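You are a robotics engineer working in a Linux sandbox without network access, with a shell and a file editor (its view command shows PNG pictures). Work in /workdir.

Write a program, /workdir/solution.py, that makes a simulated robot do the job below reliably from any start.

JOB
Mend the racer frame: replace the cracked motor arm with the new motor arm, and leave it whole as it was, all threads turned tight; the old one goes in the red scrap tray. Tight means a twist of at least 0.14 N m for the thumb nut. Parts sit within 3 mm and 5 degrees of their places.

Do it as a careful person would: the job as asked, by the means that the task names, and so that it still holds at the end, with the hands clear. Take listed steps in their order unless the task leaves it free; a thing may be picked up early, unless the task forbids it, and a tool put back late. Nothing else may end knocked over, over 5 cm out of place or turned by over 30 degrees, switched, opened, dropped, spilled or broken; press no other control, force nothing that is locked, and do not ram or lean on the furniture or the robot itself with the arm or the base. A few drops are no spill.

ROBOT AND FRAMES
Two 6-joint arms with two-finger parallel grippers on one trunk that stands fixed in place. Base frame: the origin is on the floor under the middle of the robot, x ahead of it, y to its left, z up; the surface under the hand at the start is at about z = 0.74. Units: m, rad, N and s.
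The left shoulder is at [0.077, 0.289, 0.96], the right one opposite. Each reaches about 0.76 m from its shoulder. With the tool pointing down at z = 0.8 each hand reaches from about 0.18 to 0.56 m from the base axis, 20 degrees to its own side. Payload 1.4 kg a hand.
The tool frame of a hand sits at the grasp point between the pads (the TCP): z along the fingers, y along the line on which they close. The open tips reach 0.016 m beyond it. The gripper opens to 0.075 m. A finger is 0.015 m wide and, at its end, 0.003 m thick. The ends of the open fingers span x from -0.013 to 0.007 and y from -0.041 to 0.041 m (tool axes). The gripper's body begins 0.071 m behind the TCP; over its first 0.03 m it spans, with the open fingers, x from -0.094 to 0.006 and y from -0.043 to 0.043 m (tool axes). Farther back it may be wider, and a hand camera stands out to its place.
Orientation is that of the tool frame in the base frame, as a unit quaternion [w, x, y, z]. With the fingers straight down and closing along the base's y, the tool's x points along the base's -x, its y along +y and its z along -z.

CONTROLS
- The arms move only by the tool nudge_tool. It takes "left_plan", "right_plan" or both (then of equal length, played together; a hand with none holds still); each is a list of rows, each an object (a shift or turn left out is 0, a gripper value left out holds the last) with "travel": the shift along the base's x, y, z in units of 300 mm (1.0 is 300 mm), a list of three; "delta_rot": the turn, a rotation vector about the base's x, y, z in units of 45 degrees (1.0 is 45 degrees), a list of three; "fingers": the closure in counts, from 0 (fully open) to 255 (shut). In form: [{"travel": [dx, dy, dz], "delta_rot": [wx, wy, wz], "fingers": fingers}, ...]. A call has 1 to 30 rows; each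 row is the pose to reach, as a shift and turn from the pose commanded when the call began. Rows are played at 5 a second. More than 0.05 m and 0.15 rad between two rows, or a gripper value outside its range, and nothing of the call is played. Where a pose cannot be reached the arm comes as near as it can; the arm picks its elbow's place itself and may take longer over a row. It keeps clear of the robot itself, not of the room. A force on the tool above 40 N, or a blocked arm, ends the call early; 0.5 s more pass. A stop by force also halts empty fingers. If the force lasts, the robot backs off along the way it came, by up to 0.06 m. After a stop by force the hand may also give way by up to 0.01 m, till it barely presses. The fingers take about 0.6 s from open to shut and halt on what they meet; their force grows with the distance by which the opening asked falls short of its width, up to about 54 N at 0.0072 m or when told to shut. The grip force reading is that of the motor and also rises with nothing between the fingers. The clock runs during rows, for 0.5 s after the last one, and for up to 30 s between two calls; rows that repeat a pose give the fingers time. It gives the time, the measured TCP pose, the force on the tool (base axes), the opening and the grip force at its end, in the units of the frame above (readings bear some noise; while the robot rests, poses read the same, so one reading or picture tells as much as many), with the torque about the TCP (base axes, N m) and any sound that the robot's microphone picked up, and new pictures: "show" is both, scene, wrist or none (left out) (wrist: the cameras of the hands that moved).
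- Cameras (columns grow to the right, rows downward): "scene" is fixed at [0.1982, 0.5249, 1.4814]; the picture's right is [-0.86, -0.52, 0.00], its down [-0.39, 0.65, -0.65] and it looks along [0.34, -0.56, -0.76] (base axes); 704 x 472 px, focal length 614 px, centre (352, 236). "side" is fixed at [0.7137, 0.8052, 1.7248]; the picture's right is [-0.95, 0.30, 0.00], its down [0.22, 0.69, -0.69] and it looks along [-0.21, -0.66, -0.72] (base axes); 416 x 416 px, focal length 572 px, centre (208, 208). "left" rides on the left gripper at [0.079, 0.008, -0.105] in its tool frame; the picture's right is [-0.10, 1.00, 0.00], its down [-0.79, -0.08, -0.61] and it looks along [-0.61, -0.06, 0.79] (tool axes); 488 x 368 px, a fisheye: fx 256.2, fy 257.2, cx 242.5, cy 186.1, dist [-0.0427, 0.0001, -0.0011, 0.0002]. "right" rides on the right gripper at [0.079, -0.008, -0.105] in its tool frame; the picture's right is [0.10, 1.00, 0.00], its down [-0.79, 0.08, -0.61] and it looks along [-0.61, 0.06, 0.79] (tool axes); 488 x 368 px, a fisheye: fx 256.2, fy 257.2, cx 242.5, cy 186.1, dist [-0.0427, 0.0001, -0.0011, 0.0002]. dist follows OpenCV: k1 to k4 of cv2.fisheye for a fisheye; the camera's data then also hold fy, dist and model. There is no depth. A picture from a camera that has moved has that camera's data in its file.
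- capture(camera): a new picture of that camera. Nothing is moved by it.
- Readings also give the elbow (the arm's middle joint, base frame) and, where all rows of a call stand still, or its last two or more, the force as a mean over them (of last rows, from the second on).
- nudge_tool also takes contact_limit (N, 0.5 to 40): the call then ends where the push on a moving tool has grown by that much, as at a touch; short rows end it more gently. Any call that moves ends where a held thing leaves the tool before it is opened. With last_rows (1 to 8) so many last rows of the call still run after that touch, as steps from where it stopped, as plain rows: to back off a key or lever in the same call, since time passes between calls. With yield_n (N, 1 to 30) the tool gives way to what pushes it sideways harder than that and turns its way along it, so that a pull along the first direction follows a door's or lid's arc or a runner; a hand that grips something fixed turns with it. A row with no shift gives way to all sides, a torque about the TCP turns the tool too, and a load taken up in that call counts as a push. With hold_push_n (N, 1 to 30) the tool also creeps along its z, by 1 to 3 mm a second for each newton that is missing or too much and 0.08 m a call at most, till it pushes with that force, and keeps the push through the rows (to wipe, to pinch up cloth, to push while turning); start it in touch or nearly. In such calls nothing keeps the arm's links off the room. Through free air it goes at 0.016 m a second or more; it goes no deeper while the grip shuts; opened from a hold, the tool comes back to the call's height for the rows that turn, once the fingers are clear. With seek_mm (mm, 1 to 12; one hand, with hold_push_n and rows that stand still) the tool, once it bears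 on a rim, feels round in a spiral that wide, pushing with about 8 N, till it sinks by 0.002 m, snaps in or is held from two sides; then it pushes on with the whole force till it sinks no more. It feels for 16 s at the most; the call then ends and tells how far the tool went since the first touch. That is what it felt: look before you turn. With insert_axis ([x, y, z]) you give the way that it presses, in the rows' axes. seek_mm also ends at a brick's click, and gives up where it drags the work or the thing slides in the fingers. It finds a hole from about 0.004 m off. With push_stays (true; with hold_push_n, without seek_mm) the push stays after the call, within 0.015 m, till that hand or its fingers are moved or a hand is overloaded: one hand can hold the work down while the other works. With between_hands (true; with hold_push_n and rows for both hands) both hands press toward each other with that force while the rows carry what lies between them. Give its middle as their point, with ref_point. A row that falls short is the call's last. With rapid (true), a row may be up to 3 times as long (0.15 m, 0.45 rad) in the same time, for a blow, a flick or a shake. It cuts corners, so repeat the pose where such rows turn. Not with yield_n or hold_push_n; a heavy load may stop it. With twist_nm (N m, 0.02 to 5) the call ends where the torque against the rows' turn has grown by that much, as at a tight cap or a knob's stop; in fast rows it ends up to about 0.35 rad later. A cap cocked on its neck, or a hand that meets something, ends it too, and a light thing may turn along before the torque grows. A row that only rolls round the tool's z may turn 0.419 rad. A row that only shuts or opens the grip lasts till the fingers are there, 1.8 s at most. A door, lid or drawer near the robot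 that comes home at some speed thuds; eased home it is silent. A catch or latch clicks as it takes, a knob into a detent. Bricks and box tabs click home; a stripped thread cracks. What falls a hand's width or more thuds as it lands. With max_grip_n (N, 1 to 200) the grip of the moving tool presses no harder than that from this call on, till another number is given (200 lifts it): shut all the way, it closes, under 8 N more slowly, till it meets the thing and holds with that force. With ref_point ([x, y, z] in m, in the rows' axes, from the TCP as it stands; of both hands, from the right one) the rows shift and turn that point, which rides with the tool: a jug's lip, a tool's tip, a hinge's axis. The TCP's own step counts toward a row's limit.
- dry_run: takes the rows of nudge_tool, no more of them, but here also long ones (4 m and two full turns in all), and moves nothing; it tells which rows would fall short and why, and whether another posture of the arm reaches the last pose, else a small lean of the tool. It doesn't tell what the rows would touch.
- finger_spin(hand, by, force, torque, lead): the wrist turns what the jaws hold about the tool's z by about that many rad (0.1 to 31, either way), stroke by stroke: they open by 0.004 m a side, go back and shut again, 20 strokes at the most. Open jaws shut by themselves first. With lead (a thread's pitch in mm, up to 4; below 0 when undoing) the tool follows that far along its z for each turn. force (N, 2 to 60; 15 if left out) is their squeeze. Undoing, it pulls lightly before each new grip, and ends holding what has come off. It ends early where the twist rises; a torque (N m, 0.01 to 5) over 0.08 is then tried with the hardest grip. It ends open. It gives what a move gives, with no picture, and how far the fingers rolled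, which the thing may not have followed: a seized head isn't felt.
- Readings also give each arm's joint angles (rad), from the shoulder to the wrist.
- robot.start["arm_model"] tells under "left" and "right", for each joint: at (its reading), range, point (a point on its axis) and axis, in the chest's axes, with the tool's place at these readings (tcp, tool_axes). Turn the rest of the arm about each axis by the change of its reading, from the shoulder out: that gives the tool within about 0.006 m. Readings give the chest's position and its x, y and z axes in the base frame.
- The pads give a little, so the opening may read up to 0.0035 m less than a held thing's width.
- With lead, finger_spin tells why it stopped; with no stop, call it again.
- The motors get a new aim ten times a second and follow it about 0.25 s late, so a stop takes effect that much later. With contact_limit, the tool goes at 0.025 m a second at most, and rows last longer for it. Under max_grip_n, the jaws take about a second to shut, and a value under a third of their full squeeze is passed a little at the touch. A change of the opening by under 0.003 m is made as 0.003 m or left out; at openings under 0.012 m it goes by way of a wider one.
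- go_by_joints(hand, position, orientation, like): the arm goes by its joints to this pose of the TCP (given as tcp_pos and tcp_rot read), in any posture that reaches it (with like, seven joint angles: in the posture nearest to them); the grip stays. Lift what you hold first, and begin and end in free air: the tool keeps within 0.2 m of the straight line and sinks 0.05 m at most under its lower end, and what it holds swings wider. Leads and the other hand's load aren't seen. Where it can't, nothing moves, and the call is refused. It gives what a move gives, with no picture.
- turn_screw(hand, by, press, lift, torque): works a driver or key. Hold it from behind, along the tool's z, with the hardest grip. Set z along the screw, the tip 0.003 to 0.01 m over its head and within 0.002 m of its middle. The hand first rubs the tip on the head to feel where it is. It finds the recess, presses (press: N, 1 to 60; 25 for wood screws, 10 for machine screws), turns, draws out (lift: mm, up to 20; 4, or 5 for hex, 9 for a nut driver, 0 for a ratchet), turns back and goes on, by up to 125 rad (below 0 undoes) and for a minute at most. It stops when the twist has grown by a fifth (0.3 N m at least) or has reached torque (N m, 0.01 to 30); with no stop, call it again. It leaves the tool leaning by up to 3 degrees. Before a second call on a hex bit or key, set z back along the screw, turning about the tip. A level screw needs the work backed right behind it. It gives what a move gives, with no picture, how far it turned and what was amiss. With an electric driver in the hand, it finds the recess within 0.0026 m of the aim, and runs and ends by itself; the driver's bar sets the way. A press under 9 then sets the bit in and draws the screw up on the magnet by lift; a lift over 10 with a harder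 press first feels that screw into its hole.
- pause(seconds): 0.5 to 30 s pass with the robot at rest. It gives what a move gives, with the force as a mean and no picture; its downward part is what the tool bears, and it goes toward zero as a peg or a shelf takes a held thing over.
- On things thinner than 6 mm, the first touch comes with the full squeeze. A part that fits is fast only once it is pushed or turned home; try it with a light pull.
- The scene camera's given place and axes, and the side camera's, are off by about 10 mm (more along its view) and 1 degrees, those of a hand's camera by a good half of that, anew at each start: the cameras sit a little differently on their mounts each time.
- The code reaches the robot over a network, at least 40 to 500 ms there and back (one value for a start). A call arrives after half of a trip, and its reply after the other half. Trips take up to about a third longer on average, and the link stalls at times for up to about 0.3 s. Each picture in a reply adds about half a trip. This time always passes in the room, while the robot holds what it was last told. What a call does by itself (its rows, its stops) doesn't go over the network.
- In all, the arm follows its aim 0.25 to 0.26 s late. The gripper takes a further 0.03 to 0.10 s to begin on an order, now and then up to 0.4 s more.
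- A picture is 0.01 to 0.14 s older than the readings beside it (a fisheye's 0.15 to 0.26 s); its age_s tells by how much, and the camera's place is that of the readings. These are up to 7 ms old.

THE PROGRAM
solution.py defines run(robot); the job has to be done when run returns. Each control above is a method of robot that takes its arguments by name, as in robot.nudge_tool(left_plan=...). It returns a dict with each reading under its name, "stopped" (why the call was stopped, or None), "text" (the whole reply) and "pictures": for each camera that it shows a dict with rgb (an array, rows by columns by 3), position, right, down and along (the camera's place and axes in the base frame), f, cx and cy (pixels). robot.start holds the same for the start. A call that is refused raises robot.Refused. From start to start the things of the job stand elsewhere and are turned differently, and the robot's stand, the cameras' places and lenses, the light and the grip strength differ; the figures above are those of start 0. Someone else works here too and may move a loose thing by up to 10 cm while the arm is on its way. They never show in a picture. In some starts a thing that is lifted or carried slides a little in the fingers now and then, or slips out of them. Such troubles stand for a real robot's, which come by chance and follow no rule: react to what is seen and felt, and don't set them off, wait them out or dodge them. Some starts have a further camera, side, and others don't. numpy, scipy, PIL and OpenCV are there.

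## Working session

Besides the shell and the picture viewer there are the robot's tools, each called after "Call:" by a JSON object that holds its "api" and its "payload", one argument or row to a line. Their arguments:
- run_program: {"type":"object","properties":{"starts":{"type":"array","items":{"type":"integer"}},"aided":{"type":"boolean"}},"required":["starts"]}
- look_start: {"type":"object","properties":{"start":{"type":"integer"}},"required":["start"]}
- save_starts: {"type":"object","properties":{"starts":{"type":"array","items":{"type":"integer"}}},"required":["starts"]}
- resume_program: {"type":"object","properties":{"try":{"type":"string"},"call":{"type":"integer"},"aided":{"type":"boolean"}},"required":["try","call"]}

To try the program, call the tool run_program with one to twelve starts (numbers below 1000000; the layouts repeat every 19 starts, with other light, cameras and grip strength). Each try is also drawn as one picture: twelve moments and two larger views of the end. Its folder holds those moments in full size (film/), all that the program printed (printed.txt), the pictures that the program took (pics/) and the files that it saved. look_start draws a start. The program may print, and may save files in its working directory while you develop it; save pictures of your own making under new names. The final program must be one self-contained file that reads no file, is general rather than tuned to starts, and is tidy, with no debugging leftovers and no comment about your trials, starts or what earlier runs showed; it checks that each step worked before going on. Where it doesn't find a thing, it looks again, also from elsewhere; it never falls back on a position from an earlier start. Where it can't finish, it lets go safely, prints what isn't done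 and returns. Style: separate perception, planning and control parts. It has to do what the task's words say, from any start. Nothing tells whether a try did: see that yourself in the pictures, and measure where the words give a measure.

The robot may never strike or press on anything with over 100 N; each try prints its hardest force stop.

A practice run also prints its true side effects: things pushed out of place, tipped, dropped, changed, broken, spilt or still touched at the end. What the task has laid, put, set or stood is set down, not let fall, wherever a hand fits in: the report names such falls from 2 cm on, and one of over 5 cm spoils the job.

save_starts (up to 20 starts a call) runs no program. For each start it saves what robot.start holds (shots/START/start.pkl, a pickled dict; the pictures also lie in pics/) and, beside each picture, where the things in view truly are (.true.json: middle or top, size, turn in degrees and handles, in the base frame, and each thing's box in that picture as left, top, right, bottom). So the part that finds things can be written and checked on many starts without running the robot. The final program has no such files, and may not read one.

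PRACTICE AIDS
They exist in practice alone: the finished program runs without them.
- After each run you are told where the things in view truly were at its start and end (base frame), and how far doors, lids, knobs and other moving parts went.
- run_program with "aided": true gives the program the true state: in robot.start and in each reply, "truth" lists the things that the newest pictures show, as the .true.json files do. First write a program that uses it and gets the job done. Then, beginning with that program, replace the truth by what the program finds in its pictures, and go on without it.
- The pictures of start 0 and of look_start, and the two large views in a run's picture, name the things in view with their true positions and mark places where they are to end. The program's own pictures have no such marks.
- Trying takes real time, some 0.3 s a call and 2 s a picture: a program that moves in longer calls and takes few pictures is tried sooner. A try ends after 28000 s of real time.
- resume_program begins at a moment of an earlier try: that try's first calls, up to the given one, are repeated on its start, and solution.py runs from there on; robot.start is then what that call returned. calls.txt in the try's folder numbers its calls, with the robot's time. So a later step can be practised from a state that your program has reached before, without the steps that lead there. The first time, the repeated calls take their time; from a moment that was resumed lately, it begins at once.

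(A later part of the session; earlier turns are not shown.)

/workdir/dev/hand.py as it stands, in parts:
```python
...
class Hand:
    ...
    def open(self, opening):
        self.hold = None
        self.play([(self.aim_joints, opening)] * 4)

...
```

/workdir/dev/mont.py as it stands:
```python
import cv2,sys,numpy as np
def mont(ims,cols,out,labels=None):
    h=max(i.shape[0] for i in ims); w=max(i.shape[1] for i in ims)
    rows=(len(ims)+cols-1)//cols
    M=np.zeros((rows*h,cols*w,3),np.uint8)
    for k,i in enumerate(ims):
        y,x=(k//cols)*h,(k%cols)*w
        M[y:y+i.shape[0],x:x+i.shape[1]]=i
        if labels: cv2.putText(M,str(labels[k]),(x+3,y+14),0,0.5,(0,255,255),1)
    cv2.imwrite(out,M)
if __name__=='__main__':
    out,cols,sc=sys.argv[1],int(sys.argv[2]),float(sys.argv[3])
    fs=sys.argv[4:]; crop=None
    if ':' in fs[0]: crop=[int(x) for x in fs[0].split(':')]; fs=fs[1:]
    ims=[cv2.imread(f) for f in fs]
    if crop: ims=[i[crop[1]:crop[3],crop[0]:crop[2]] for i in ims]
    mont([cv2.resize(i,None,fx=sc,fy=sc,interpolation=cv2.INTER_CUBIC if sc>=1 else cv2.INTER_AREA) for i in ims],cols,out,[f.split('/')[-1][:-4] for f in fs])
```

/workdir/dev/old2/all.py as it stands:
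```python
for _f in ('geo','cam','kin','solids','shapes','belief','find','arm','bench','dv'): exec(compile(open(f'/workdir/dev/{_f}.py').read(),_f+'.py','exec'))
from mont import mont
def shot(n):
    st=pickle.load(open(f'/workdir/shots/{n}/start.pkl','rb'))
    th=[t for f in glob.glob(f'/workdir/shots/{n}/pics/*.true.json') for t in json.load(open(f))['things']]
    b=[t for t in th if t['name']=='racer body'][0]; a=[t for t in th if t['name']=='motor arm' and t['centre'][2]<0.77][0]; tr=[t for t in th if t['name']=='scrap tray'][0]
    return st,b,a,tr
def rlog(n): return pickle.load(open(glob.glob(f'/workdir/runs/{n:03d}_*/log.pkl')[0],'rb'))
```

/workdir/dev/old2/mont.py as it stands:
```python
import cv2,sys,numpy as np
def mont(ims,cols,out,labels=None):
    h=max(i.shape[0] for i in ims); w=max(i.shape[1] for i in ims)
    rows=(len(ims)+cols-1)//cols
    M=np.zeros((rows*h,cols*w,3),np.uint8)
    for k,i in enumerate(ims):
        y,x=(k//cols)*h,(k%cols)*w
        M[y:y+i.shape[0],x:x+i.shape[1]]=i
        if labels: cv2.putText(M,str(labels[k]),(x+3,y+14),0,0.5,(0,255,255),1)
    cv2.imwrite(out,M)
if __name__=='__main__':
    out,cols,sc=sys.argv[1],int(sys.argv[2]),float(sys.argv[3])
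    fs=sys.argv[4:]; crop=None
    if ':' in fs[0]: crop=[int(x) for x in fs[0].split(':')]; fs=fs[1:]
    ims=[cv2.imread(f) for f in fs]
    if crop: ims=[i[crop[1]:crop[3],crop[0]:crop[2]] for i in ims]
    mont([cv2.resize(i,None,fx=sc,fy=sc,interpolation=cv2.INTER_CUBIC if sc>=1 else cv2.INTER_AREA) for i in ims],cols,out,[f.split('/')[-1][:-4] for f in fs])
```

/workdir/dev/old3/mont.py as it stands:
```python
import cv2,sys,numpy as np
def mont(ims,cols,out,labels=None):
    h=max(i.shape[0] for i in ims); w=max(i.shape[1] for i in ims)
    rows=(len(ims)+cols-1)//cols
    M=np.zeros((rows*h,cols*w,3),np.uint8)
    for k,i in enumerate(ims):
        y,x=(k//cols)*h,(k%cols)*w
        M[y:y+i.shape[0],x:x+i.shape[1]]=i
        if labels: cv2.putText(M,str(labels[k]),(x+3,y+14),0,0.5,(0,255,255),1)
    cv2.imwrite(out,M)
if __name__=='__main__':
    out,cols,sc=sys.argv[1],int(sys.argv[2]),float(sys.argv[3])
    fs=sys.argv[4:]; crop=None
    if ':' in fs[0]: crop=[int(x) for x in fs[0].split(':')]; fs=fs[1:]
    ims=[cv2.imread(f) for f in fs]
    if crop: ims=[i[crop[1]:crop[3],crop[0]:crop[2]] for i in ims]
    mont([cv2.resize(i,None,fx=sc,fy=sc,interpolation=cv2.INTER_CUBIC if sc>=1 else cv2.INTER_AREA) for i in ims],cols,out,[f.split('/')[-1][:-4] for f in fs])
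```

```bash
cd /workdir/runs; grep -n -E "====|SETBACK|sweep|hold |parking|lift|STOP|> " 014_start3/dbg.txt | cut -c1-150 | head -60; sed -n '/STEP 5/,$p' 014_start3/dbg.txt | cut -c1-250 | head -60
```

```text
1:[0] ==== STEP 0 finding the racer and its cracked arm
11:[0] ==== STEP 1 taking a thumb nut off
12:    sweep [ 10. -90.  90.]
74:[47] racer lift 0.0 [([0.48, 0.15, 0.763], 0)]
76:[48] racer lift 0.2 [([0.48, 0.15, 0.763], 0)]
78:[49] racer lift 0.2 [([0.48, 0.15, 0.763], 0)]
81:    parking [324.   96.    0.  -89.3   0. ]
88:[56] ==== STEP 2 taking a thumb nut off
89:    sweep [ 10. -90.  90.]
152:[103] racer lift -0.7 [([0.48, 0.15, 0.763], 0)]
154:[104] racer lift -0.3 [([0.48, 0.15, 0.763], 0)]
156:[105] racer lift 0.0 [([0.48, 0.15, 0.763], 0)]
159:    parking [336.  156.    0.  -90.2   0. ]
166:[112] ==== STEP 3 taking the clamp plate off
167:    hold ('left', 0, 10)
177:[118] racer lift -0.0 [([0.48, 0.15, 0.763], 0)]
179:[119] racer lift -0.1 [([0.48, 0.15, 0.763], 0)]
181:[120] racer lift -0.0 [([0.48, 0.15, 0.763], 0)]
183:[121] racer lift -0.0 [([0.48, 0.15, 0.763], 0)]
185:[122] racer lift 0.1 [([0.48, 0.15, 0.763], 0)]
189:    parking [384. 324.   0.   0.   0.]
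196:[130] ==== STEP 4 putting the cracked arm in the scrap tray
197:    hold ('right', 180, 20)
207:[137] racer lift -0.0 [([0.48, 0.149, 0.763], 0)]
209:[138] racer lift -0.0 [([0.48, 0.149, 0.763], 0)]
211:[139] racer lift 0.1 [([0.48, 0.149, 0.763], 0)]
213:[140] racer lift 0.2 [([0.48, 0.149, 0.763], 0)]
215:[141] racer lift 0.6 [([0.48, 0.149, 0.763], 0)]
217:[142] racer lift -0.3 [([0.48, 0.149, 0.763], 0)]
227:[149] ==== STEP 5 fitting the new arm
228:    hold ('left', 180, 10)
328:    parking [ 384.   12.    0. -180.    0.]
335:[252] SETBACK the motor arm did not go home
336:[252] ==== STEP 5 fitting the new arm
337:    hold ('left', 180, 10)
450:    parking [ 384.   12.    0. -180.    0.]
459:[369] SETBACK the motor arm did not go home
460:[369] ==== STEP 5 fitting the new arm
461:    hold ('left', 180, 10)
580:    parking [ 384.   12.    0. -180.    0.]
587:[490] SETBACK the motor arm did not go home
[149] ==== STEP 5 fitting the new arm
    hold ('left', 180, 10)
[149] -- rest
[150] -- close_in
[151] ok  tip [515.8 347.2  81.4  74.6] w34.1 F[-3.2  0.5 -0.1] racer 66/71 () new 148/149 | motor true [515 344  17] y-107 t0 err [ 0.6 14.2  0.5]
[152] ok  tip [515.8 360.8  16.2  72.6] w34.1 F[-1.8  0.   0.9] racer 96/104 () new 155/167 | motor true [515 344  17] y-107 t0 err [-0.3 14.2  0.5]
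[153] ok  tip [516.6 361.8   2.5  72.9] w34.1 F[ 0.7 -0.3  2.5] racer 93/101 () new 145/156 | motor true [515 344  17] y-107 t0 err [-0.5 14.3  0.5]
[154] ok  tip [516.6 361.8   2.4  72.9] w34.1 F[ 0.1 -0.5  3. ] racer 93/101 () new 143/157 | motor true [515 344  17] y-107 t0 err [-0.5 14.3  0.5]
[155] ok  tip [516.5 361.8   2.4  72.9] w34.1 F[ 0.8 -0.4  2.3] racer 93/101 () new 142/157 | motor true [515 344  17] y-107 t0 err [-0.5 14.2  0.5]
[156] ok  tip [516.5 361.9   2.4  72.9] w34.1 F[ 1.5 -0.8  2.1] racer 93/101 () new 142/157 | motor true [515 344  17] y-107 t0 err [-0.5 14.3  0.5]
[157] ok  tip [516.6 361.8   2.3  72.9] w34.1 F[ 1.  -0.8  1.9] racer 93/101 () new 144/157 | motor true [515 344  17] y-107 t0 err [-0.5 14.2  0.5]
[158] ok  tip [516.6 361.9   2.3  72.9] w34.1 F[ 0.4 -0.4  3. ] racer 93/101 () new 146/157 | motor true [515 344  17] y-107 t0 err [-0.5 14.2  0.5]
[159] ok  tip [516.6 361.9   2.5  73. ] w34.1 F[-0.1 -2.2  1.2] racer 93/101 () new 146/156 | motor true [515 344  17] y-107 t0 err [-0.5 14.3  0.5]
[160] -- take_hold
[161] ok  tip [512.3 365.6  12.5  72.9] w15.1 F[ 0.2  0.1 -0.7] new 94/109 racer 88/97 () held [  49.5  265.6   10.3 -107.     0.9] | motor true [511 344  27] y-107 t1 err [-0.7 14.3  0.6]
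[161] -- insert
[162] ok  tip [433.6 119.2  77.7  44.9] w14.8 F[ 0.9 -0.1 -0.9] new 71/78 racer 814/868 () held [  -4.6    3.4   75.7 -134.8    0.7] | motor true [426 104  92] y-135 t0 err [2.5 9.7 1.3]
[163] ok  tip [438.  117.2  41.5  44.8] w14.8 F[ 1.5 -0.1 -0.5] new 74/88 racer 635/670 () held [  -0.2    1.1   39.6 -134.9    0.2] | motor true [431 101  56] y-135 t0 err [ 1.7 10.8  1.2]
[164] ok  tip [435.3 118.1  31.6  44.8] w14.8 F[-1.1  0.5 -0.8] new 64/74 racer 530/564 () held [  -2.7    1.8   29.8 -135.     0.2] | motor true [428 103  47] y-135 t0 err [2.  9.7 0.5]
[165] ok  tip [436.5 117.5  32.5  44.8] w14.8 F[-1.5  0.  -1.2] new 68/78 racer 546/592 () held [  -1.4    1.1   30.8 -135.1    0.2] | motor true [429 102  47] y-135 t0 err [ 2.2 10.2  1.5]
[166] ok  tip [441.7 114.6  36.7  44.8] w14.8 F[-1.6  0.4  0. ] new 67/79 racer 605/650 () held [   3.7   -1.9   35.4 -135.1    0.5] | motor true [434  99  51] y-135 t1 err [ 2.1 10.3  1.8]
[167] ok  tip [436.9 116.5  32.1  45. ] w14.8 F[-1.2  0.9 -1.1] new 74/84 racer 569/603 () held [  -1.3    0.1   30.6 -134.9    0.2] | motor true [430 101  47] y-135 t0 err [ 1.6 10.1  1.3]
[168] ok  tip [436.5 116.7  31.6  44.7] w14.8 F[0.2 0.4 0.2] new 73/83 racer 553/589 () held [  -1.5    0.1   30.1 -135.1    0.3] | motor true [429 101  46] y-135 t0 err [ 2.2 10.3  1.9]
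[169] ok  tip [437.8 116.8  32.7  44.8] w14.8 F[-0.6  0.3 -0.7] new 72/85 racer 557/609 () held [  -0.3    0.2   31.3 -135.     0.2] | motor true [430 101  47] y-135 t1 err [ 2.5 10.4  2. ]
[170] ok  tip [439.  116.6  31.5  44.8] w14.8 F[ 1.3 -0.7 -0.9] new 72/81 racer 555/605 () held [   0.9   -0.    30.6 -135.1    0.1] | motor true [431 101  46] y-135 t1 err [ 2.5 10.2  1.9]
[171] ok  tip [438.6 116.4  30.9  44.8] w14.8 F[0.9 0.  0.1] new 74/82 racer 568/602 () held [   0.5   -0.4   29.9 -135.1    0.1] | motor true [431 101  45] y-135 t1 err [ 2.1 10.   2.4]
[172] ok  tip [437.7 116.4  28.9  44.9] w14.8 F[-1.5  1.1  0.1] new 74/83 racer 551/588 () held [  -0.6   -0.3   27.7 -134.9    0.2] | motor true [430 101  43] y-135 t1 err [ 2.3 10.   2.4]
[173] ok  tip [438.7 115.9  28.2  44.9] w14.8 F[-0.9  0.7  0.9] new 75/83 racer 553/583 () held [   0.3   -0.8   27.1 -134.9    0.2] | motor true [431 100  42] y-135 t1 err [ 2.2 10.5  2.8]
[174] ok  tip [438.5 116.   27.   44.9] w14.8 F[-0.3 -0.2  3.1] new 75/86 racer 527/556 () held [   0.1   -0.8   26.  -135.     0.2] | motor true [431 100  41] y-135 t1 err [ 2.  10.6  2.6]
[175] ok  tip [438.5 115.9  27.   44.9] w14.8 F[-0.7 -1.5  3.4] new 75/86 racer 523/554 () held [   0.1   -0.9   25.9 -135.     0.3] | motor true [431 100  41] y-135 t1 err [ 2.  10.6  2.6]
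[176] ok  tip [438.5 115.8  27.   44.9] w14.8 F[-1.1  0.4  3.7] new 74/85 racer 516/552 () held [   0.1   -1.    25.9 -135.1    0.3] | motor true [431 100  41] y-135 t1 err [ 2.1 10.5  2.7]
[177] ok  tip [438.5 115.8  26.7  44.8] w14.8 F[-2.1 -0.5  4.5] new 76/88 racer 504/548 () held [   0.1   -1.    25.4 -135.2    0.3] | motor true [431 100  41] y-135 t1 err [ 2.1 10.5  2.3]
[178] ok  tip [438.6 115.9  26.1  44.9] w14.8 F[-1.1  0.1  4.8] new 78/89 racer 528/558 () held [   0.1   -0.9   24.7 -135.2    0.5] | motor true [431 100  41] y-135 t0 err [ 2.2 10.6  1.8]
[179] ok  tip [438.6 115.8  25.9  44.9] w14.8 F[-0.6  0.7  7.8] new 82/96 racer 537/566 () held [   0.2   -0.9   24.4 -135.2    0.6] | motor true [431 100  40] y-135 t0 err [ 2.3 10.5  2.6]
[180] ok  tip [436.8 118.   36.8  44.9] w14.8 F[ 0.4 -0.6 -1.9] new 72/82 racer 578/651 () held [  -1.5    1.2   35.4 -135.     0.6] | motor true [429 102  51] y-135 t0 err [ 2.6 10.6  2.4]
[181] ok  tip [436.9 118.   32.9  45. ] w14.8 F[ 1.2  0.2 -0.4] new 67/79 racer 564/605 () held [  -1.4    1.1   31.7 -134.8    0.3] | motor true [429 102  47] y-135 t0 err [ 2.6 10.7  2.6]
[182] ok  tip [437.1 118.3  32.8  44.9] w14.8 F[-1.   0.6  0.4] new 68/81 racer 557/611 () held [  -1.1    1.3   32.  -134.7    0.2] | motor true [430 103  47] y-135 t1 err [1.7 9.9 2.4]
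[183] ok  tip [437.4 118.2  32.8  44.8] w14.8 F[-0.7  1.  -0.9] new 67/78 racer 561/610 () held [  -0.7    0.9   32.  -134.7    0.1] | motor true [430 102  47] y-135 t1 err [ 1.9 10.8  2.4]
[184] ok  tip [439.4 116.6  32.8  44.6] w14.8 F[-1.7  1.1  0.6] new 77/86 racer 570/629 () held [   1.5   -0.8   31.9 -134.9    0.2] | motor true [432 101  47] y-136 t1 err [ 1.9 10.3  2.5]
[185] ok  tip [439.4 116.5  32.9  44.6] w14.8 F[ 0.3 -0.1 -0.7] new 77/87 racer 571/629 () held [   1.5   -1.    32.  -134.9    0.2] | motor true [432 101  47] y-136 t1 err [ 1.9 10.3  2.6]
[186] ok  tip [438.4 117.7  32.   44.4] w14.8 F[ 0.4 -0.2 -0.3] new 72/82 racer 571/608 () held [   0.6    0.    31.4 -135.     0.2] | motor true [431 102  46] y-136 t1 err [ 1.9 10.3  2.7]
[187] ok  tip [437.2 117.7  30.3  44.3] w14.8 F[ 1.3 -1.1  0.4] new 67/77 racer 536/567 () held [  -0.4   -0.1   29.5 -135.1    0. ] | motor true [430 102  45] y-136 t1 err [ 1.7 10.4  2. ]
[188] ok  tip [437.2 117.6  30.1  44.3] w14.8 F[-1.5 -0.7  0.6] new 70/78 racer 533/563 () held [  -0.4   -0.2   29.4 -135.1    0.1] | motor true [430 102  45] y-136 t1 err [ 1.6 10.3  1.8]
[189] ok  tip [437.3 117.4  27.5  44.5] w14.8 F[-3.   0.9  0.5] new 70/77 racer 511/546 () held [  -0.4   -0.3   26.8 -134.9    0.3] | motor true [430 102  41] y-136 t1 err [ 1.7 10.   3.2]
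[190] ok  tip [437.1 117.4  26.8  44.5] w14.8 F[-1.9  0.   1.7] new 77/86 racer 512/538 () held [  -0.6   -0.3   26.3 -134.9    0.3] | motor true [430 102  41] y-136 t1 err [ 1.5 10.   2.5]
[191] ok  tip [437.5 117.   26.3  44. ] w14.8 F[-0.5  0.   1.9] new 74/81 racer 507/537 () held [   0.2   -1.    25.4 -135.4    0.1] | motor true [430 101  41] y-136 t0 err [ 2.  10.7  2. ]
[192] ok  tip [437.4 117.   25.7  44.1] w14.8 F[ 0.8 -0.8  3.6] new 82/89 racer 505/537 () held [   0.    -0.8   24.6 -135.4    0.2] | motor true [430 102  41] y-136 t0 err [1.9 9.7 1.4]
[193] ok  tip [437.3 117.1  25.5  44.1] w14.8 F[0.9 0.5 4.5] new 74/81 racer 512/540 () held [   0.    -0.7   24.5 -135.4    0.2] | motor true [430 102  41] y-136 t0 err [1.8 9.7 1.2]
[194] ok  tip [437.4 117.   25.4  44.2] w14.8 F[0.3 0.3 6.7] new 75/81 racer 503/540 () held [   0.    -0.6   24.4 -135.4    0.2] | motor true [430 102  40] y-136 t0 err [1.9 9.7 2.1]
[195] ok  tip [437.4 116.9  25.3  44.2] w14.8 F[-0.9  0.4  7.5] new 82/90 racer 512/543 () held [   0.1   -0.6   24.3 -135.3    0.2] | motor true [430 102  40] y-136 t0 err [1.9 9.6 2. ]
[196] ok  tip [437.4 116.9  25.4  44.3] w14.8 F[0.  0.6 8.7] new 82/91 racer 514/544 () held [   0.1   -0.5   24.3 -135.3    0.2] | motor true [430 101  40] y-136 t0 err [ 1.9 10.6  2.1]
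[197] ok  tip [436.8 117.3  36.5  44.6] w14.8 F[ 1.6  0.1 -2.1] new 74/86 racer 594/639 () held [  -0.8   -0.    35.2 -134.9    0.5] | motor true [430 102  51] y-135 t0 err [1.5 9.9 2.1]
[198] ok  tip [434.8 118.4  31.4  44.6] w14.8 F[-0.8  0.3 -0.2] new 66/77 racer 509/548 () held [  -2.8    1.    30.3 -134.9    0.3] | motor true [428 103  46] y-135 t0 err [ 1.4 10.   2.1]
[199] ok  tip [434.9 118.3  31.4  44.6] w14.8 F[-0.7  0.6 -1.1] new 67/77 racer 508/549 () held [  -2.7    0.9   30.3 -134.9    0.3] | motor true [428 103  46] y-135 t0 err [1.4 9.9 2.1]
[200] ok  tip [437.2 117.2  33.1  44.6] w14.8 F[-1.3  0.7 -1.1] new 73/84 racer 565/606 () held [  -0.2   -0.2   32.1 -134.9    0.2] | motor true [430 102  48] y-135 t0 err [1.8 9.9 1.8]
[201] ok  tip [437.6 117.2  32.8  44.6] w14.8 F[0.8 0.4 0.7] new 68/79 racer 557/604 () held [   0.2   -0.3   32.1 -134.9    0.2] | motor true [431 103  48] y-135 t1 err [1.1 8.8 1.5]
[202] ok  tip [437.4 118.8  31.3  44.7] w14.8 F[-2.1  0.9  2.8] new 68/78 racer 547/595 () held [  -0.2    1.4   30.6 -134.8    0.1] | motor true [430 103  46] y-135 t1 err [ 1.9 10.4  2. ]
[203] ok  tip [437.5 118.7  31.3  44.6] w14.8 F[ 0.7 -0.2  2.5] new 65/76 racer 541/596 () held [  -0.1    1.3   30.5 -134.9    0. ] | motor true [430 103  46] y-135 t1 err [ 2.  10.3  1.9]
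[204] ok  tip [437.6 118.4  31.1  44.6] w14.8 F[-0.6  1.2  3.2] new 63/75 racer 548/592 () held [  -0.     1.    30.3 -134.8    0.1] | motor true [430 103  46] y-135 t1 err [ 2.1 10.   1.7]
[205] ok  tip [438.6 118.   31.1  44.5] w14.8 F[-2.   1.2  3. ] new 69/81 racer 559/602 () held [   1.     0.5   30.4 -135.     0.1] | motor true [431 102  46] y-136 t1 err [ 2.1 10.6  1.8]
```

```bash
cd /workdir/runs; f=014_start3/dbg.txt; sed -n '68,87p;150,226p' $f | grep -v "racer lift" | sed 's/racer [0-9]*\/[0-9]* ([^)]*)//' | cut -c1-200; sed -n '329,350p' $f | sed 's/racer [0-9]*\/[0-9]* ([^)]*)//' | cut -c1-200
```

```text
[43] ok  tip [430.3 161.   42.  -90.1] w33.0 F[-0.4 -0.2 -0.7]  h 5.38 | thumb true [428 149  46] y137 t0 err [ 4.  11.5  0.4]
[44] ok  tip [431.2 159.6  42.9 -90.2] w33.0 F[-1.3 -0.1 -0.2]  h 5.34 | thumb true [428 149  46] y137 t0 err [ 4.  11.5  0.3]
      turns 6.15
[46] -- take_hold
[46] -- draw_out
[46] ok  tip [431.9 160.9  44.4  90. ] w20.3 F[-1.9  0.8 -0.1] n0 42/45  held [-52.1  -2.7  41.4   0.5   1.8] | thumb true [428 149  47] y-43 t1 err [3.9 8.6 2.4]
[47] ok  tip [431.3 160.9  44.9  90.2] w20.3 F[-0.9  0.5 -1.9] n0 49/50  held [-52.7  -2.   41.6   0.7   1.9] | thumb true [427 149  48] y-43 t0 err [4.2 9.  1.6]
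[48] ok  tip [431.  160.7  46.3  90.1] w20.3 F[ 0.1 -0.1 -1.3] n0 50/50  held [-52.9  -1.7  42.8   0.5   1.9] | thumb true [427 149  49] y-43 t0 err [4.1 9.1 1.8]
[49] ok  tip [430.9 160.   48.4  90.1] w20.3 F[-0.2  0.4 -1.3] n0 49/50  held [-53.   -1.9  44.7   0.4   1.9] | thumb true [427 148  51] y-43 t0 err [3.9 9.6 1.7]
[49] -- park
    parking [324.   96.    0.  -89.3   0. ]
[51] -- set_down
[52] ok  tip [316.  105.3  79.8   0.3] w20.3 F[ 1.4 -0.7 -0.9] n0 45/49  held [-170.5  -52.4   76.   -89.2    2.2] | thumb true [313  97  83] y-133 t1 err [0.7 8.1 1. ]
[53] ok  tip [326.6  97.9  14.3   1.3] w20.3 F[-0.1 -0.1  0.6] n0 46/50  held [-159.5  -59.4   10.3  -88.6    0.2] | thumb true [323  89  21] y-134 t3 err [ 1.3  8.9 -2.7]
[54] ok  tip [325.9  96.8   3.1   0.2] w20.3 F[0.2 0.5 1.1] n0 50/52  held [-159.9  -60.3   -1.   -89.6    0.2] | thumb true [322  88  10] y-135 t3 err [ 1.8  8.8 -3. ]
[54] -- let_go
[56] ok  tip [325.   96.4  34.2  -0.1] w39.5 F[ 0.2  0.3 -0.8]  n0 83/99 | thumb true [323  88   8] y-135 t0 err [0.5 8.4 0. ]
[102] -- draw_out
[102] ok  tip [540.2 156.7  46.3  90.1] w20.8 F[0.9 0.6 0.6] n1 49/50  held [55.  -4.2 41.3 -0.1  1.5] | thumb true [535 145  49] y-36 t0 err [ 5.2 11.6  0.3]
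[103] ok  tip [539.5 156.8  48.2  90.1] w20.8 F[ 0.4  0.  -0.2] n1 50/50  held [54.3 -3.7 43.1 -0.1  1.3] | thumb true [534 145  51] y-37 t0 err [ 5.5 11.9  0.1]
[104] ok  tip [539.  156.7  48.3  90. ] w20.8 F[-3.3  0.1 -0.9] n1 50/50  held [53.7 -3.4 43.1 -0.   1.2] | thumb true [534 145  51] y-37 t0 err [ 5.1 11.8  0.1]
[105] ok  tip [540.5 155.7  51.3  90. ] w20.8 F[-0.9  1.4 -0.1] n1 50/50  held [55.2 -4.  46.1 -0.1  1.3] | thumb true [535 144  55] y-37 t0 err [ 5.5 11.9 -0.9]
[105] -- park
    parking [336.  156.    0.  -90.2   0. ]
[107] -- set_down
[108] ok  tip [328.5 163.4  83.6   0.1] w20.8 F[ 0.6 -0.3  0.5] n1 47/50  held [-157.     3.2   78.3  -89.8    1.4] | thumb true [323 154  87] y-127 t1 err [ 5.6  9.4 -0.7]
[109] ok  tip [330.9 158.2  16.5   0. ] w20.8 F[-0.6  1.   0.4] n1 51/51  held [-154.5   -2.1   11.2  -89.9    0.9] | thumb true [331 148  20] y-127 t1 err [ 0.1 10.2 -0.8]
[110] ok  tip [335.6 156.7   4.9   0.1] w20.8 F[ 0.8 -0.6  0.6] n1 53/53 ! held [-149.7   -3.6   -0.6  -89.8    0.4] | thumb true [335 146   8] y-127 t2 err [ 0.9 10.7 -0.6]
[110] -- let_go
[112] ok  tip [333.7 157.6  32.1  -0.1] w38.7 F[-0.2  0.9 -1.1]  n1 90/102 | thumb true [335 146   8] y-127 t0 err [ 0.1 10.5  0. ]
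[112] ==== STEP 3 taking the clamp plate off
    hold ('left', 0, 10)
[112] -- rest
[112] -- close_in
[113] ok  tip [491.3 155.5  83.   -0.7] w47.8 F[0.7 0.4 0.9]  | clamp true [481 149  39] y-90 t0 err [ 5.5 10.7  0. ]
[114] ok  tip [486.  159.   60.8  -0.6] w47.8 F[0.4 0.  1.7]  | clamp true [481 149  39] y-90 t0 err [ 5.6 10.7  0. ]
[115] ok  tip [485.7 159.1  36.1  -0.6] w47.8 F[ 0.1  0.9 -0.5]  | clamp true [481 149  39] y-90 t0 err [ 5.4 10.7  0. ]
[116] ok  tip [487.4 158.7  36.   -0.5] w47.8 F[-0.5 -0.9 -1.1]  | clamp true [481 149  39] y-90 t0 err [ 5.3 10.6  0. ]
[117] -- take_hold
[117] -- draw_out
[117] ok  tip [487.6 159.6  36.2  -0.4] w29.1 F[-0.5  0.  -0.3] plate 82/90  held [ 1.1 -0.5 29.6  0.1  0.6] | clamp true [481 149  39] y-90 t0 err [ 5.3 10.7  0.6]
[118] ok  tip [487.1 159.7  36.2  -0.4] w29.1 F[ 0.1 -0.7 -0.2] plate 81/91  held [ 1.  -0.4 29.8  0.1  0.5] | clamp true [481 149  39] y-90 t0 err [ 4.8 10.8  0.8]
[119] ok  tip [486.1 160.   36.7  -0.3] w29.1 F[ 0.2 -0.3 -1.3] plate 82/88  held [ 0.2 -0.  30.3  0.1  0.9] | clamp true [480 149  40] y-90 t0 err [ 4.9 11.1  0.3]
[120] ok  tip [485.8 160.1  39.9  -0.3] w29.1 F[ 1.8 -0.5 -1.4] plate 90/101  held [ 0.1  0.  33.5  0.1  0.9] | clamp true [479 149  43] y-90 t0 err [ 5.6 11.1  0.5]
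[121] ok  tip [487.2 159.7  46.   -0.2] w29.1 F[ 1.5 -0.3 -0.9] plate 93/100  held [ 1.6 -0.5 39.6  0.1  0.4] | clamp true [481 149  49] y-90 t0 err [ 4.9 10.8  0.6]
[122] ok  tip [486.8 159.8  48.7  -0.3] w29.1 F[ 1.5  0.3 -0.4] plate 89/97  held [ 1.2 -0.4 42.4  0.   0.4] | clamp true [480 149  52] y-90 t0 err [ 5.5 10.9  0.4]
[123] ok  tip [484.  160.8  60.7  -0.3] w29.1 F[-0.1  0.4 -1.1] plate 96/102  held [-1.9  0.6 54.3  0.   1. ] | clamp true [478 150  63] y-90 t1 err [ 4.7 10.9  1.3]
[123] -- park
    parking [384. 324.   0.   0.   0.]
[125] -- set_down
[126] ok  tip [381.4 328.6  87.6  -0.2] w29.1 F[ 1.8 -0.8 -1.1] plate 104/111  held [-105.   167.4   81.2    0.2    0.3] | clamp true [379 313  85] y-90 t0 err [ 1.2 15.7  6.2]
[127] ok  tip [379.8 327.3  17.9   0.5] w29.1 F[ 0.2 -0.8  0.7] plate 103/110  held [-106.5  165.9   11.5    0.9    0.7] | clamp true [380 310  15] y-90 t0 err [-1.3 17.3  6.5]
[128] ok  tip [382.1 326.5  13.2   0.3] w29.1 F[-1.7  0.8  4.6] plate 99/112  held [-104.   165.     6.8    0.9    0.4] | clamp true [384 308  10] y-90 t0 err [-3.  18.6  6.8]
[128] -- let_go
[130] ok  tip [382.3 324.8  39.6   0.1] w48.1 F[ 0.1 -0.5 -0.5]  plate 192/206 | clamp true [383 308  10] y-90 t0 err [-0.5 16.8  0. ]
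[130] ==== STEP 4 putting the cracked arm in the scrap tray
    hold ('right', 180, 20)
[130] -- rest
[131] -- close_in
[132] ok  tip [436.  112.3  66.   45.7] w34.6 F[-1.9 -2.8 -0.3]  | crack true [431 100  40] y-134 t0 err [ 2.5 11.7  0.5]
[133] ok  tip [438.  113.7  41.1  45.8] w34.6 F[0.8 1.  1.5]  | crack true [431 100  40] y-134 t0 err [ 2.9 11.   0.5]
[134] ok  tip [438.8 113.7  26.6  45.8] w34.6 F[ 1.8  0.1 -0.1]  | crack true [431 100  40] y-134 t0 err [ 3.  10.2  0.5]
[135] ok  tip [439.  114.7  24.9  46. ] w34.6 F[ 2.4  2.9 -0.1]  | crack true [431 100  40] y-134 t0 err [3.1 9.8 0.5]
[136] -- take_hold
[136] -- draw_out
[136] ok  tip [438.3 113.8  23.3  45.9] w15.1 F[-1.6 -1.2  0.9] crk 85/87  held [  -1.1   -1.1   22.6 -134.     0.4] | crack true [431 100  41] y-134 t0 err [ 3.1  9.5 -0.4]
[137] ok  tip [437.8 113.2  24.2  46. ] w15.1 F[-0.6 -0.8 -0.4] crk 83/87  held [  -1.3   -1.2   23.4 -134.2    0.5] | crack true [431 100  42] y-134 t0 err [ 2.6  9.  -0.5]
[138] ok  tip [437.8 113.3  24.6  46. ] w15.1 F[-0.5  0.  -1.1] crk 81/86  held [  -1.2   -0.9   23.9 -134.1    0.5] | crack true [431 100  42] y-134 t0 err [ 2.6  9.  -0. ]
[139] ok  tip [438.  113.2  26.4  46.2] w15.1 F[-0.8  0.  -0.3] crk 82/86  held [  -1.2   -0.8   25.6 -133.8    0.5] | crack true [431 100  44] y-134 t0 err [ 2.8  9.  -0.3]
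[140] ok  tip [437.5 112.6  28.4  46.1] w15.1 F[ 2.2  2.  -0.7] crk 84/87  held [  -1.6   -1.1   27.9 -133.7    0.4] | crack true [430  99  46] y-134 t0 err [ 3.2  9.4 -0.2]
[141] ok  tip [434.9 109.9  30.1  46. ] w15.1 F[-2.9 -2.5 -0.1] crk 85/91  held [  -4.1   -3.8   28.5 -133.7    1.3] | crack true [428  96  49] y-134 t1 err [ 2.8  9.9 -1.5]
[142] ok  tip [437.6 112.9  34.5  46. ] w15.1 F[-2.7 -3.8 -1.2] crk 85/87  held [  -1.4   -0.9   34.  -133.8    0.4] | crack true [430  99  52] y-134 t0 err [ 3.3  9.6 -0.1]
[143] ok  tip [435.7 110.7  47.4  46. ] w15.1 F[0.5 1.5 0. ] crk 94/98  held [  -3.1   -3.3   46.4 -134.     0.9] | crack true [429  97  65] y-134 t1 err [ 2.6  9.5 -0. ]
[143] -- set_down
[144] ok  tip [463.  -93.   78.8  89.5] w15.1 F[ 2.6  1.8 -0.2] crk 95/117  tray 183/210 held [ -17.4 -189.4   77.4  -90.2    1.2] | crack true [ 460 -103   95] y-90 t1 err [3.  4.2 1.3]
[145] ok  tip [472.1 -88.5  14.9  89.1] w15.1 F[-1.1 -0.1 -0.5] !crk 65/121 crk 71/120 ! tray 147/149 held [  -7.5 -184.1   17.7  -90.8    2. ] | crack true [ 469 -102   32] y-91 t0 err [3.2 7.6 0.8]
[146] ok  tip [471.4 -89.6   7.8  89.7] w15.1 F[-0.7 -0.4  2. ] !crk 59/121 !crk 62/119 ! tray 125/129 held [  -9.1 -185.2    9.1  -90.1    0.9] | crack true [ 469 -104   25] y-90 t1 err [2.7 8.8 0.7]
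[147] ok  tip [472.  -95.7   7.6  89.1] w15.1 F[-0.8 -0.5  4.2] !crk 62/121 crk 68/119 ! tray 167/174 held [  -8.5 -191.6    6.7  -90.5    1. ] | crack true [ 469 -104   25] y-90 t1 err [ 3.1  2.9 -0.
[147] -- let_go
[149] ok  tip [467.5 -96.8  22.9  88.7] w34.1 F[-1.4  0.2 -0.7] ! crk 79/123 | crack true [ 473 -105   21] y-88 t0 err [1.6 4.4 0.5]
[247] -- set_down
[248] ok  tip [314.   15.6  77.8  -0.3] w14.8 F[ 2.3 -0.3 -0.7] new 93/103  held [-104.4 -145.9   75.6 -179.7    2. ] | motor true [308   6  92] y-180 t1 err [-1.4  9.1  2.5]
[249] ok  tip [318.7  13.    9.2   0.1] w14.8 F[-0.1 -0.1 -0.2] new 80/103  held [ -99.8 -148.4    8.  -179.7    0.4] | motor true [313   4  25] y-180 t1 err [-2.   8.8  0.7]
[250] ok  tip [317.1  14.1   1.9   0. ] w14.8 F[-0.4  0.1  1.6] new 94/103  held [-101.6 -147.2    0.3 -179.9    1. ] | motor true [313   6  18] y-180 t1 err [-3.4  7.7  0.5]
[250] -- let_go
[252] ok  tip [314.2  20.9  21.3  -0.2] w33.8 F[-0.6  0.  -0.3]  new 146/170 | motor true [313   8  17] y-179 t0 err [-4.3  5.2  0.5]
[252] SETBACK the motor arm did not go home
[252] ==== STEP 5 fitting the new arm
    hold ('left', 180, 10)
[252] -- rest
[252] -- close_in
[253] ok  tip [312.4  15.6  79.7   1.4] w33.8 F[ 0.4  0.4 -0.7]  new 127/139 | motor true [313   8  17] y-179 t0 err [-3.3  6.4  0.5]
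[254] ok  tip [310.8  16.3  14.1   1.4] w33.8 F[-0.8  0.5  0.1]  new 151/170 | motor true [313   8  17] y-179 t0 err [-3.1  6.3  0.5]
[255] ok  tip [313.2  13.3  14.9   1.2] w33.8 F[ 0.4 -1.1 -0.2]  new 150/167 | motor true [313   8  17] y-179 t0 err [-3.7  5.9  0.5]
[256] ok  tip [312.1  14.7   2.1   1.3] w33.8 F[-1.   1.1  1.7]  new 132/154 | motor true [313   8  17] y-179 t0 err [-4.   6.2  0.5]
[257] ok  tip [312.2  14.8   1.7   1.2] w33.8 F[-1.2 -1.   0.9]  new 134/156 | motor true [313   8  17] y-179 t0 err [-4.   6.3  0.5]
[258] ok  tip [312.6  14.6   1.9   1.4] w33.8 F[ 0.  -1.9  2.4]  new 133/156 | motor true [313   8  17] y-179 t0 err [-3.6  6.2  0.5]
[259] ok  tip [312.8  14.8   1.6   1.7] w33.8 F[-1.3  0.   1.1]  new 138/160 | motor true [313   8  17] y-179 t0 err [-3.7  6.3  0.5]
[260] ok  tip [312.8  14.1   1.7   1.8] w33.8 F[0.3 0.2 0.9]  new 127/160 | motor true [313   8  17] y-179 t0 err [-4.2  5.7  0.5]
[261] -- take_hold
[262] ok  tip [313.8  15.2  14.7   1.8] w14.8 F[-0.7  1.  -1.5] new 82/102  held [-104.1 -142.7   13.2 -178.8    0.1] | motor true [311   8  30] y-179 t0 err [-3.   6.9  0.7]
[262] -- insert
```

```bash
cd /workdir/runs; f=014_start7/dbg.txt; sed -n '/STEP 2/,$p' $f | sed 's/racer [0-9]*\/[0-9]* ([^)]*)//' | cut -c1-130 | head -44; cd ../dev; cat > t35.py <<'E'
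exec(open('/workdir/dev/all.py').read())
def raw(run):
    f=open(glob.glob(f'/workdir/runs/{run}*')[0]+'/raw.pkl','rb'); out=[]
    while True:
        try: out.append(pickle.load(f))
        except EOFError: return out
if __name__=='__main__':
  prev={}
  for n,side,a,q,r in raw(sys.argv[1]):
    if int(sys.argv[2])<=n<=int(sys.argv[3]):
        I=lambda v:' '.join('%4d'%x for x in (v*1000).round())
        s='%3d %s q %s |lead %s'%(n,side[0],I(q),I(a-q))
        if side in prev: s+=' |da %s |dq %s'%(I(a-prev[side][0]),I(q-prev[side][1]))
        print(s,np.array(r[side+'_force']))
    prev[side]=a,q
E
python3 t35.py 014_start7 53 75
```

```text
[48] ==== STEP 2 taking a thumb nut off
    sweep [ 30. -70.  20.]
[48] -- rest
[48] -- close_in
[49] ok  tip [606.4  48.3 116.6 -74.3] w39.4 F[-1.2  0.9  0.7]  h -0.05 | thumb true [582  50  41] y-89 t0 err [ 4.5  4.5 -0. ]
[50] ok  tip [575.3  59.7  50.1 -69. ] w39.4 F[2.4 0.  1.4]  h -0.04 | thumb true [582  50  41] y-89 t0 err [ 4.5  5.8 -0. ]
[51] ok  tip [576.6  59.9  47.6 -68.5] w39.4 F[-0.2 -0.1 -0.6]  h -0.03 | thumb true [582  50  41] y-90 t0 err [ 4.2  6.8 -0. ]
[52] ok  tip [585.2  56.6  69.5 -69.8] w39.4 F[ 0.4 -1.2 -0.5]  h -0.02 | thumb true [582  50  41] y-89 t0 err [ 4.2  7.2 -0. ]
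[53] ok  tip [579.5  59.5  58.8 -69.2] w39.4 F[0.  0.2 0.7]  h -0.01 | thumb true [582  50  41] y-89 t0 err [ 4.2  7.8 -0. ]
[54] ok  tip [580.5  58.9  59.3 -69.5] w39.4 F[-0.8  0.1 -0.8]  h 0.00 | thumb true [582  50  41] y-89 t0 err [4.1 8.3 0. ]
[55] ok  tip [582.3  56.8  65.4 -70.1] w39.4 F[ 2.6 -0.6 -0.4]  h 0.01 | thumb true [582  50  41] y-89 t0 err [4.  8.5 0. ]
[56] ok  tip [578.1  59.1  58.2 -69.9] w39.4 F[-0.6 -0.3 -0.2]  h 0.02 | thumb true [582  50  41] y-89 t0 err [4.  8.9 0. ]
[57] ok  tip [576.8  59.3  57.4 -69.8] w39.4 F[-0.8 -0.1 -0.1]  h 0.03 | thumb true [582  50  41] y-89 t0 err [3.9 9.1 0. ]
[58] ok  tip [579.6  57.7  61.5 -70.1] w39.4 F[ 1.4  0.4 -0.3]  h 0.04 | thumb true [582  50  41] y-89 t0 err [3.9 9.4 0. ]
[59] ok  tip [574.2  60.5  56.  -69.7] w39.4 F[-4.   1.7  0.1]  h 0.05 | thumb true [582  50  41] y-89 t0 err [3.9 9.5 0. ]
[60] ok  tip [592.1  53.8  83.6 -72.1] w39.4 F[ 1.8 -0.5  0. ]  h 0.05 | thumb true [582  50  41] y-89 t0 err [3.8 9.7 0.1]
[61] ok  tip [585.   57.6  72.8 -71. ] w39.4 F[-2.5  0.5  0.2]  h 0.06 | thumb true [582  50  41] y-89 t0 err [3.6 9.9 0.1]
[62] ok  tip [580.9  59.5  60.1 -70.6] w39.4 F[0.7 0.1 0.1]  h 0.06 | thumb true [582  50  41] y-89 t0 err [ 3.4 10.   0.1]
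[63] ok  tip [578.8  60.5  37.1 -70. ] w39.4 F[-0.9  0.   1. ]  h 0.07 | thumb true [582  50  41] y-89 t0 err [ 3.4 10.3  0.1]
[64] ok  tip [580.8  60.   39.6 -70.3] w39.4 F[-2.6  1.4  0.1]  h 0.09 | thumb true [582  50  41] y-89 t0 err [ 3.4 10.6  0.1]
[65] ok  tip [582.2  59.4  44.6 -70.4] w39.4 F[ 2.6 -0.8 -0.3]  h 0.09 | thumb true [582  50  41] y-89 t0 err [ 3.4 10.7  0.1]
[66] ok  tip [581.6  59.9  40.6 -70. ] w39.4 F[ 2.6 -1.  -0.2]  h 0.10 | thumb true [582  50  41] y-89 t0 err [ 3.2 10.8  0.1]
[67] ok  tip [577.5  61.8  38.1 -69.6] w39.4 F[ 1.3 -0.5  1.3]  h 0.11 | thumb true [582  50  41] y-89 t0 err [ 3.2 11.2  0.1]
[68] ok  tip [578.5  61.7  37.6 -69.9] w39.4 F[ 0.1 -0.4 -0.3]  h 0.12 | thumb true [582  50  41] y-89 t0 err [ 3.2 11.5  0.1]
[69] ok  tip [581.4  60.6  41.4 -70. ] w39.4 F[ 0.2 -0.5  0.1]  h 0.12 | thumb true [582  50  41] y-89 t0 err [ 2.9 11.3  0.1]
[70] ok  tip [579.3  61.5  37.3 -70.2] w39.4 F[-2.5  0.4  0.2]  h 0.13 | thumb true [582  50  41] y-89 t0 err [ 3.  11.7  0.1]
[71] ok  tip [579.4  61.5  42.6 -70.1] w39.4 F[ 0.2 -0.2  0. ]  h 0.13 | thumb true [582  50  41] y-89 t0 err [ 3.1 11.9  0.1]
[71] SETBACK the fingers did not get around the thumb nut
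[71] ==== STEP 2 taking a thumb nut off
[71] -- rest
[71] -- close_in
[72] ok  tip [579.8  61.5  84.1 -70.3] w39.4 F[-1.7  1.2  0.9]  h 0.13 | thumb true [582  50  41] y-90 t0 err [ 3.1 11.7  0.1]
[73] ok  tip [575.3  64.2  43.9 -69.7] w39.4 F[-2.5  0.9  1.5]  h 0.14 | thumb true [582  49  41] y-89 t0 err [ 3.2 12.9  0.1]
[74] ok  tip [579.2  62.7  64.6 -70.1] w39.4 F[-0.8  1.1 -0.9]  h 0.14 | thumb true [582  49  41] y-89 t0 err [ 3.  12.7  0.1]
[75] ok  tip [572.4  65.1  61.3 -69.6] w39.4 F[-3.6  1.2  0.6]  h 0.14 | thumb true [582  49  41] y-89 t0 err [ 3.2 12.9  0.1]
[76] ok  tip [582.9  59.4  65.4 -70.9] w39.4 F[-2.3  1.5  0.4]  h 0.14 | thumb true [582  49  41] y-89 t0 err [ 3.1 12.8  0.1]
[77] ok  tip [578.9  61.   64.4 -70.3] w39.4 F[0.7 0.3 0.4]  h 0.15 | thumb true [582  49  41] y-89 t0 err [ 3.1 12.8  0.1]
[78] ok  tip [571.4  64.   53.6 -69.5] w39.4 F[-0.9  0.9  0.8]  h 0.15 | thumb true [582  49  41] y-89 t0 err [ 3.1 12.9  0.1]
[79] ok  tip [574.7  62.7  57.7 -69.8] w39.4 F[ 0.4 -0.2 -0.2]  h 0.15 | thumb true [582  49  41] y-89 t0 err [ 3.  13.   0.1]
[80] ok  tip [574.6  62.3  57.9 -69.8] w39.4 F[-0.3  0.3 -0.1]  h 0.15 | thumb true [582  49  41] y-89 t0 err [ 3.  13.   0.2]
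[81] ok  tip [574.8  62.3  57.1 -69.8] w39.4 F[ 0.7 -0.1 -0.7]  h 0.16 | thumb true [582  49  41] y-89 t0 err [ 2.9 13.   0.2]
[82] ok  tip [575.5  62.   58.6 -69.8] w39.4 F[-0.4  0.1 -1. ]  h 0.16 | thumb true [582  49  41] y-89 t0 err [ 2.9 13.   0.2]
[83] ok  tip [579.3  60.5  67.  -70.3] w39.4 F[ 0.4 -0.4 -0.2]  h 0.16 | thumb true [582  49  41] y-89 t0 err [ 2.8 13.   0.2]
[84] ok  tip [574.1  62.5  60.2 -69.9] w39.4 F[-2.5  0.8  0.4]  h 0.16 | thumb true [582  49  41] y-89 t0 err [ 2.9 13.   0.2]
 53 l q  373 1339  367 1111 1169 -771 |lead    3    6  -16    3  -10   -6 |da    1    1   35  -19   -3   -8 |dq    0   -5   44  -17   -1   -5 [0.  0.2 0.7]
 54 l q  374 1332  379 1096 1166 -775 |lead    4    0  -26    9  -11   -8 |da    1  -12    3  -10   -3   -6 |dq    0   -6   13  -15   -3   -4 [-0.8  0.1 -0.8]
 55 l q  377 1337  354 1110 1166 -782 |lead    2  -10    5   -2  -11   -7 |da    1   -6    5    4   -1   -6 |dq    3    4  -25   14    0   -8 [ 2.6 -0.6 -0.4]
 56 l q  375 1349  349 1124 1167 -788 |lead   -1   -2   11   -4  -13   -7 |da   -5   20    1   11   -1   -6 |dq   -2   12   -5   13    1   -6 [-0.6 -0.3 -0.2]
 57 l q  373 1333  382 1107 1163 -788 |lead   -1    6  -18    8  -11   -6 |da   -2   -7    5   -5   -2    2 |dq   -1  -15   33  -17   -4    0 [-0.8 -0.1 -0.1]
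 58 l q  373 1336  364 1108 1161 -789 |lead   -2  -11    4   -6   -7   -6 |da   -1  -14    4  -13    2   -1 |dq    0    3  -18    1   -2    0 [ 1.4  0.4 -0.3]
 59 l q  372 1300  449 1072 1162 -791 |lead   -2   28  -82   44    3   -6 |da   -1    3   -1   15   12   -2 |dq   -1  -36   85  -35    1   -2 [-4.   1.7  0.1]
 60 l q  372 1251  463 1018 1162 -791 |lead   -2   39  -79   46    5   -7 |da    0  -38   16  -53    1   -1 |dq    0  -49   14  -55    0    0 [ 1.8 -0.5  0. ]
 61 l q  373 1259  487 1033 1167 -790 |lead   -4   60  -87   57    3  -11 |da   -1   30   16   26    3   -4 |dq    1    8   24   15    5    1 [-2.5  0.5  0.2]
 62 l q  371 1293  461 1056 1166 -797 |lead   -3   28  -44   29   -3   -8 |da   -1    1   17   -5   -6   -3 |dq   -2   33  -26   23   -1   -7 [0.7 0.1 0.1]
 63 l q  373 1373  383 1070 1166 -796 |lead   -2   18  -28   19   -3   -2 |da    3   70  -62    4    0    7 |dq    1   80  -77   14    0    1 [-0.9  0.   1. ]
 64 l q  372 1357  394 1047 1166 -796 |lead   -1    9  -33   18   -4    3 |da    0  -24    6  -24   -1    4 |dq    0  -16   11  -22   -1    0 [-2.6  1.4  0.1]
 65 l q  375 1335  426 1033 1166 -796 |lead   -4   30  -59   38   -4    3 |da    0   -2    7    6    0    0 |dq    3  -23   32  -14    0    0 [ 2.6 -0.8 -0.3]
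 66 l q  375 1382  363 1086 1166 -796 |lead   -3  -10   16   -9   -5   -3 |da    0    8   12    5   -1   -6 |dq    0   48  -63   53    0    0 [ 2.6 -1.  -0.2]
 67 l q  374 1400  326 1114 1164 -798 |lead   -2  -12   50  -19   -5   -4 |da    0   15   -3   18   -2   -3 |dq    0   17  -38   28   -2   -2 [ 1.3 -0.5  1.3]
 68 l q  373 1390  347 1091 1162 -799 |lead    0  -15   37  -18   -3   -5 |da    1  -13    8  -22    0   -1 |dq   -1   -9   21  -23   -2   -1 [ 0.1 -0.4 -0.3]
 69 l q  372 1398  318 1110 1164 -799 |lead    3  -29   68  -43    1   -3 |da    2   -6    3   -6    6    1 |dq   -1    8  -28   19    2    0 [ 0.2 -0.5  0.1]
 70 l q  374 1344  438 1026 1162 -799 |lead    1   13  -56   34    2   -4 |da    0  -12   -4   -7    0   -1 |dq    2  -55  120  -84   -1    0 [-2.5  0.4  0.2]
 71 l q  375 1365  382 1077 1162 -799 |lead    1   -3    6    0    3    2 |da    0    5    6   16    1    7 |dq    0   21  -56   50    0    0 [ 0.2 -0.2  0. ]
 72 l q  375 1316  321 1170 1162 -799 |lead    0   99 -153   73   -1   -2 |da   -1   53 -220  167   -4   -4 |dq    1  -49  -60   93    0    0 [-1.7  1.2  0.9]
 73 l q  375 1354  361 1119 1166 -801 |lead    1    1   -7    7   -2   -1 |da    2  -59  187 -117    3   -2 |dq    0   38   40  -50    3   -2 [-2.5  0.9  1.5]
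 74 l q  375 1346  330 1147 1165 -801 |lead    3  -22   27   -9   -4    4 |da    1  -31    1   12   -4    6 |dq    0   -8  -32   27   -1    0 [-0.8  1.1 -0.9]
 75 l q  375 1301  417 1107 1164 -801 |lead    4   19  -39   20   -6    2 |da    1   -5   21  -11   -2   -1 |dq    0  -45   87  -40   -1    0 [-3.6  1.2  0.6]
```

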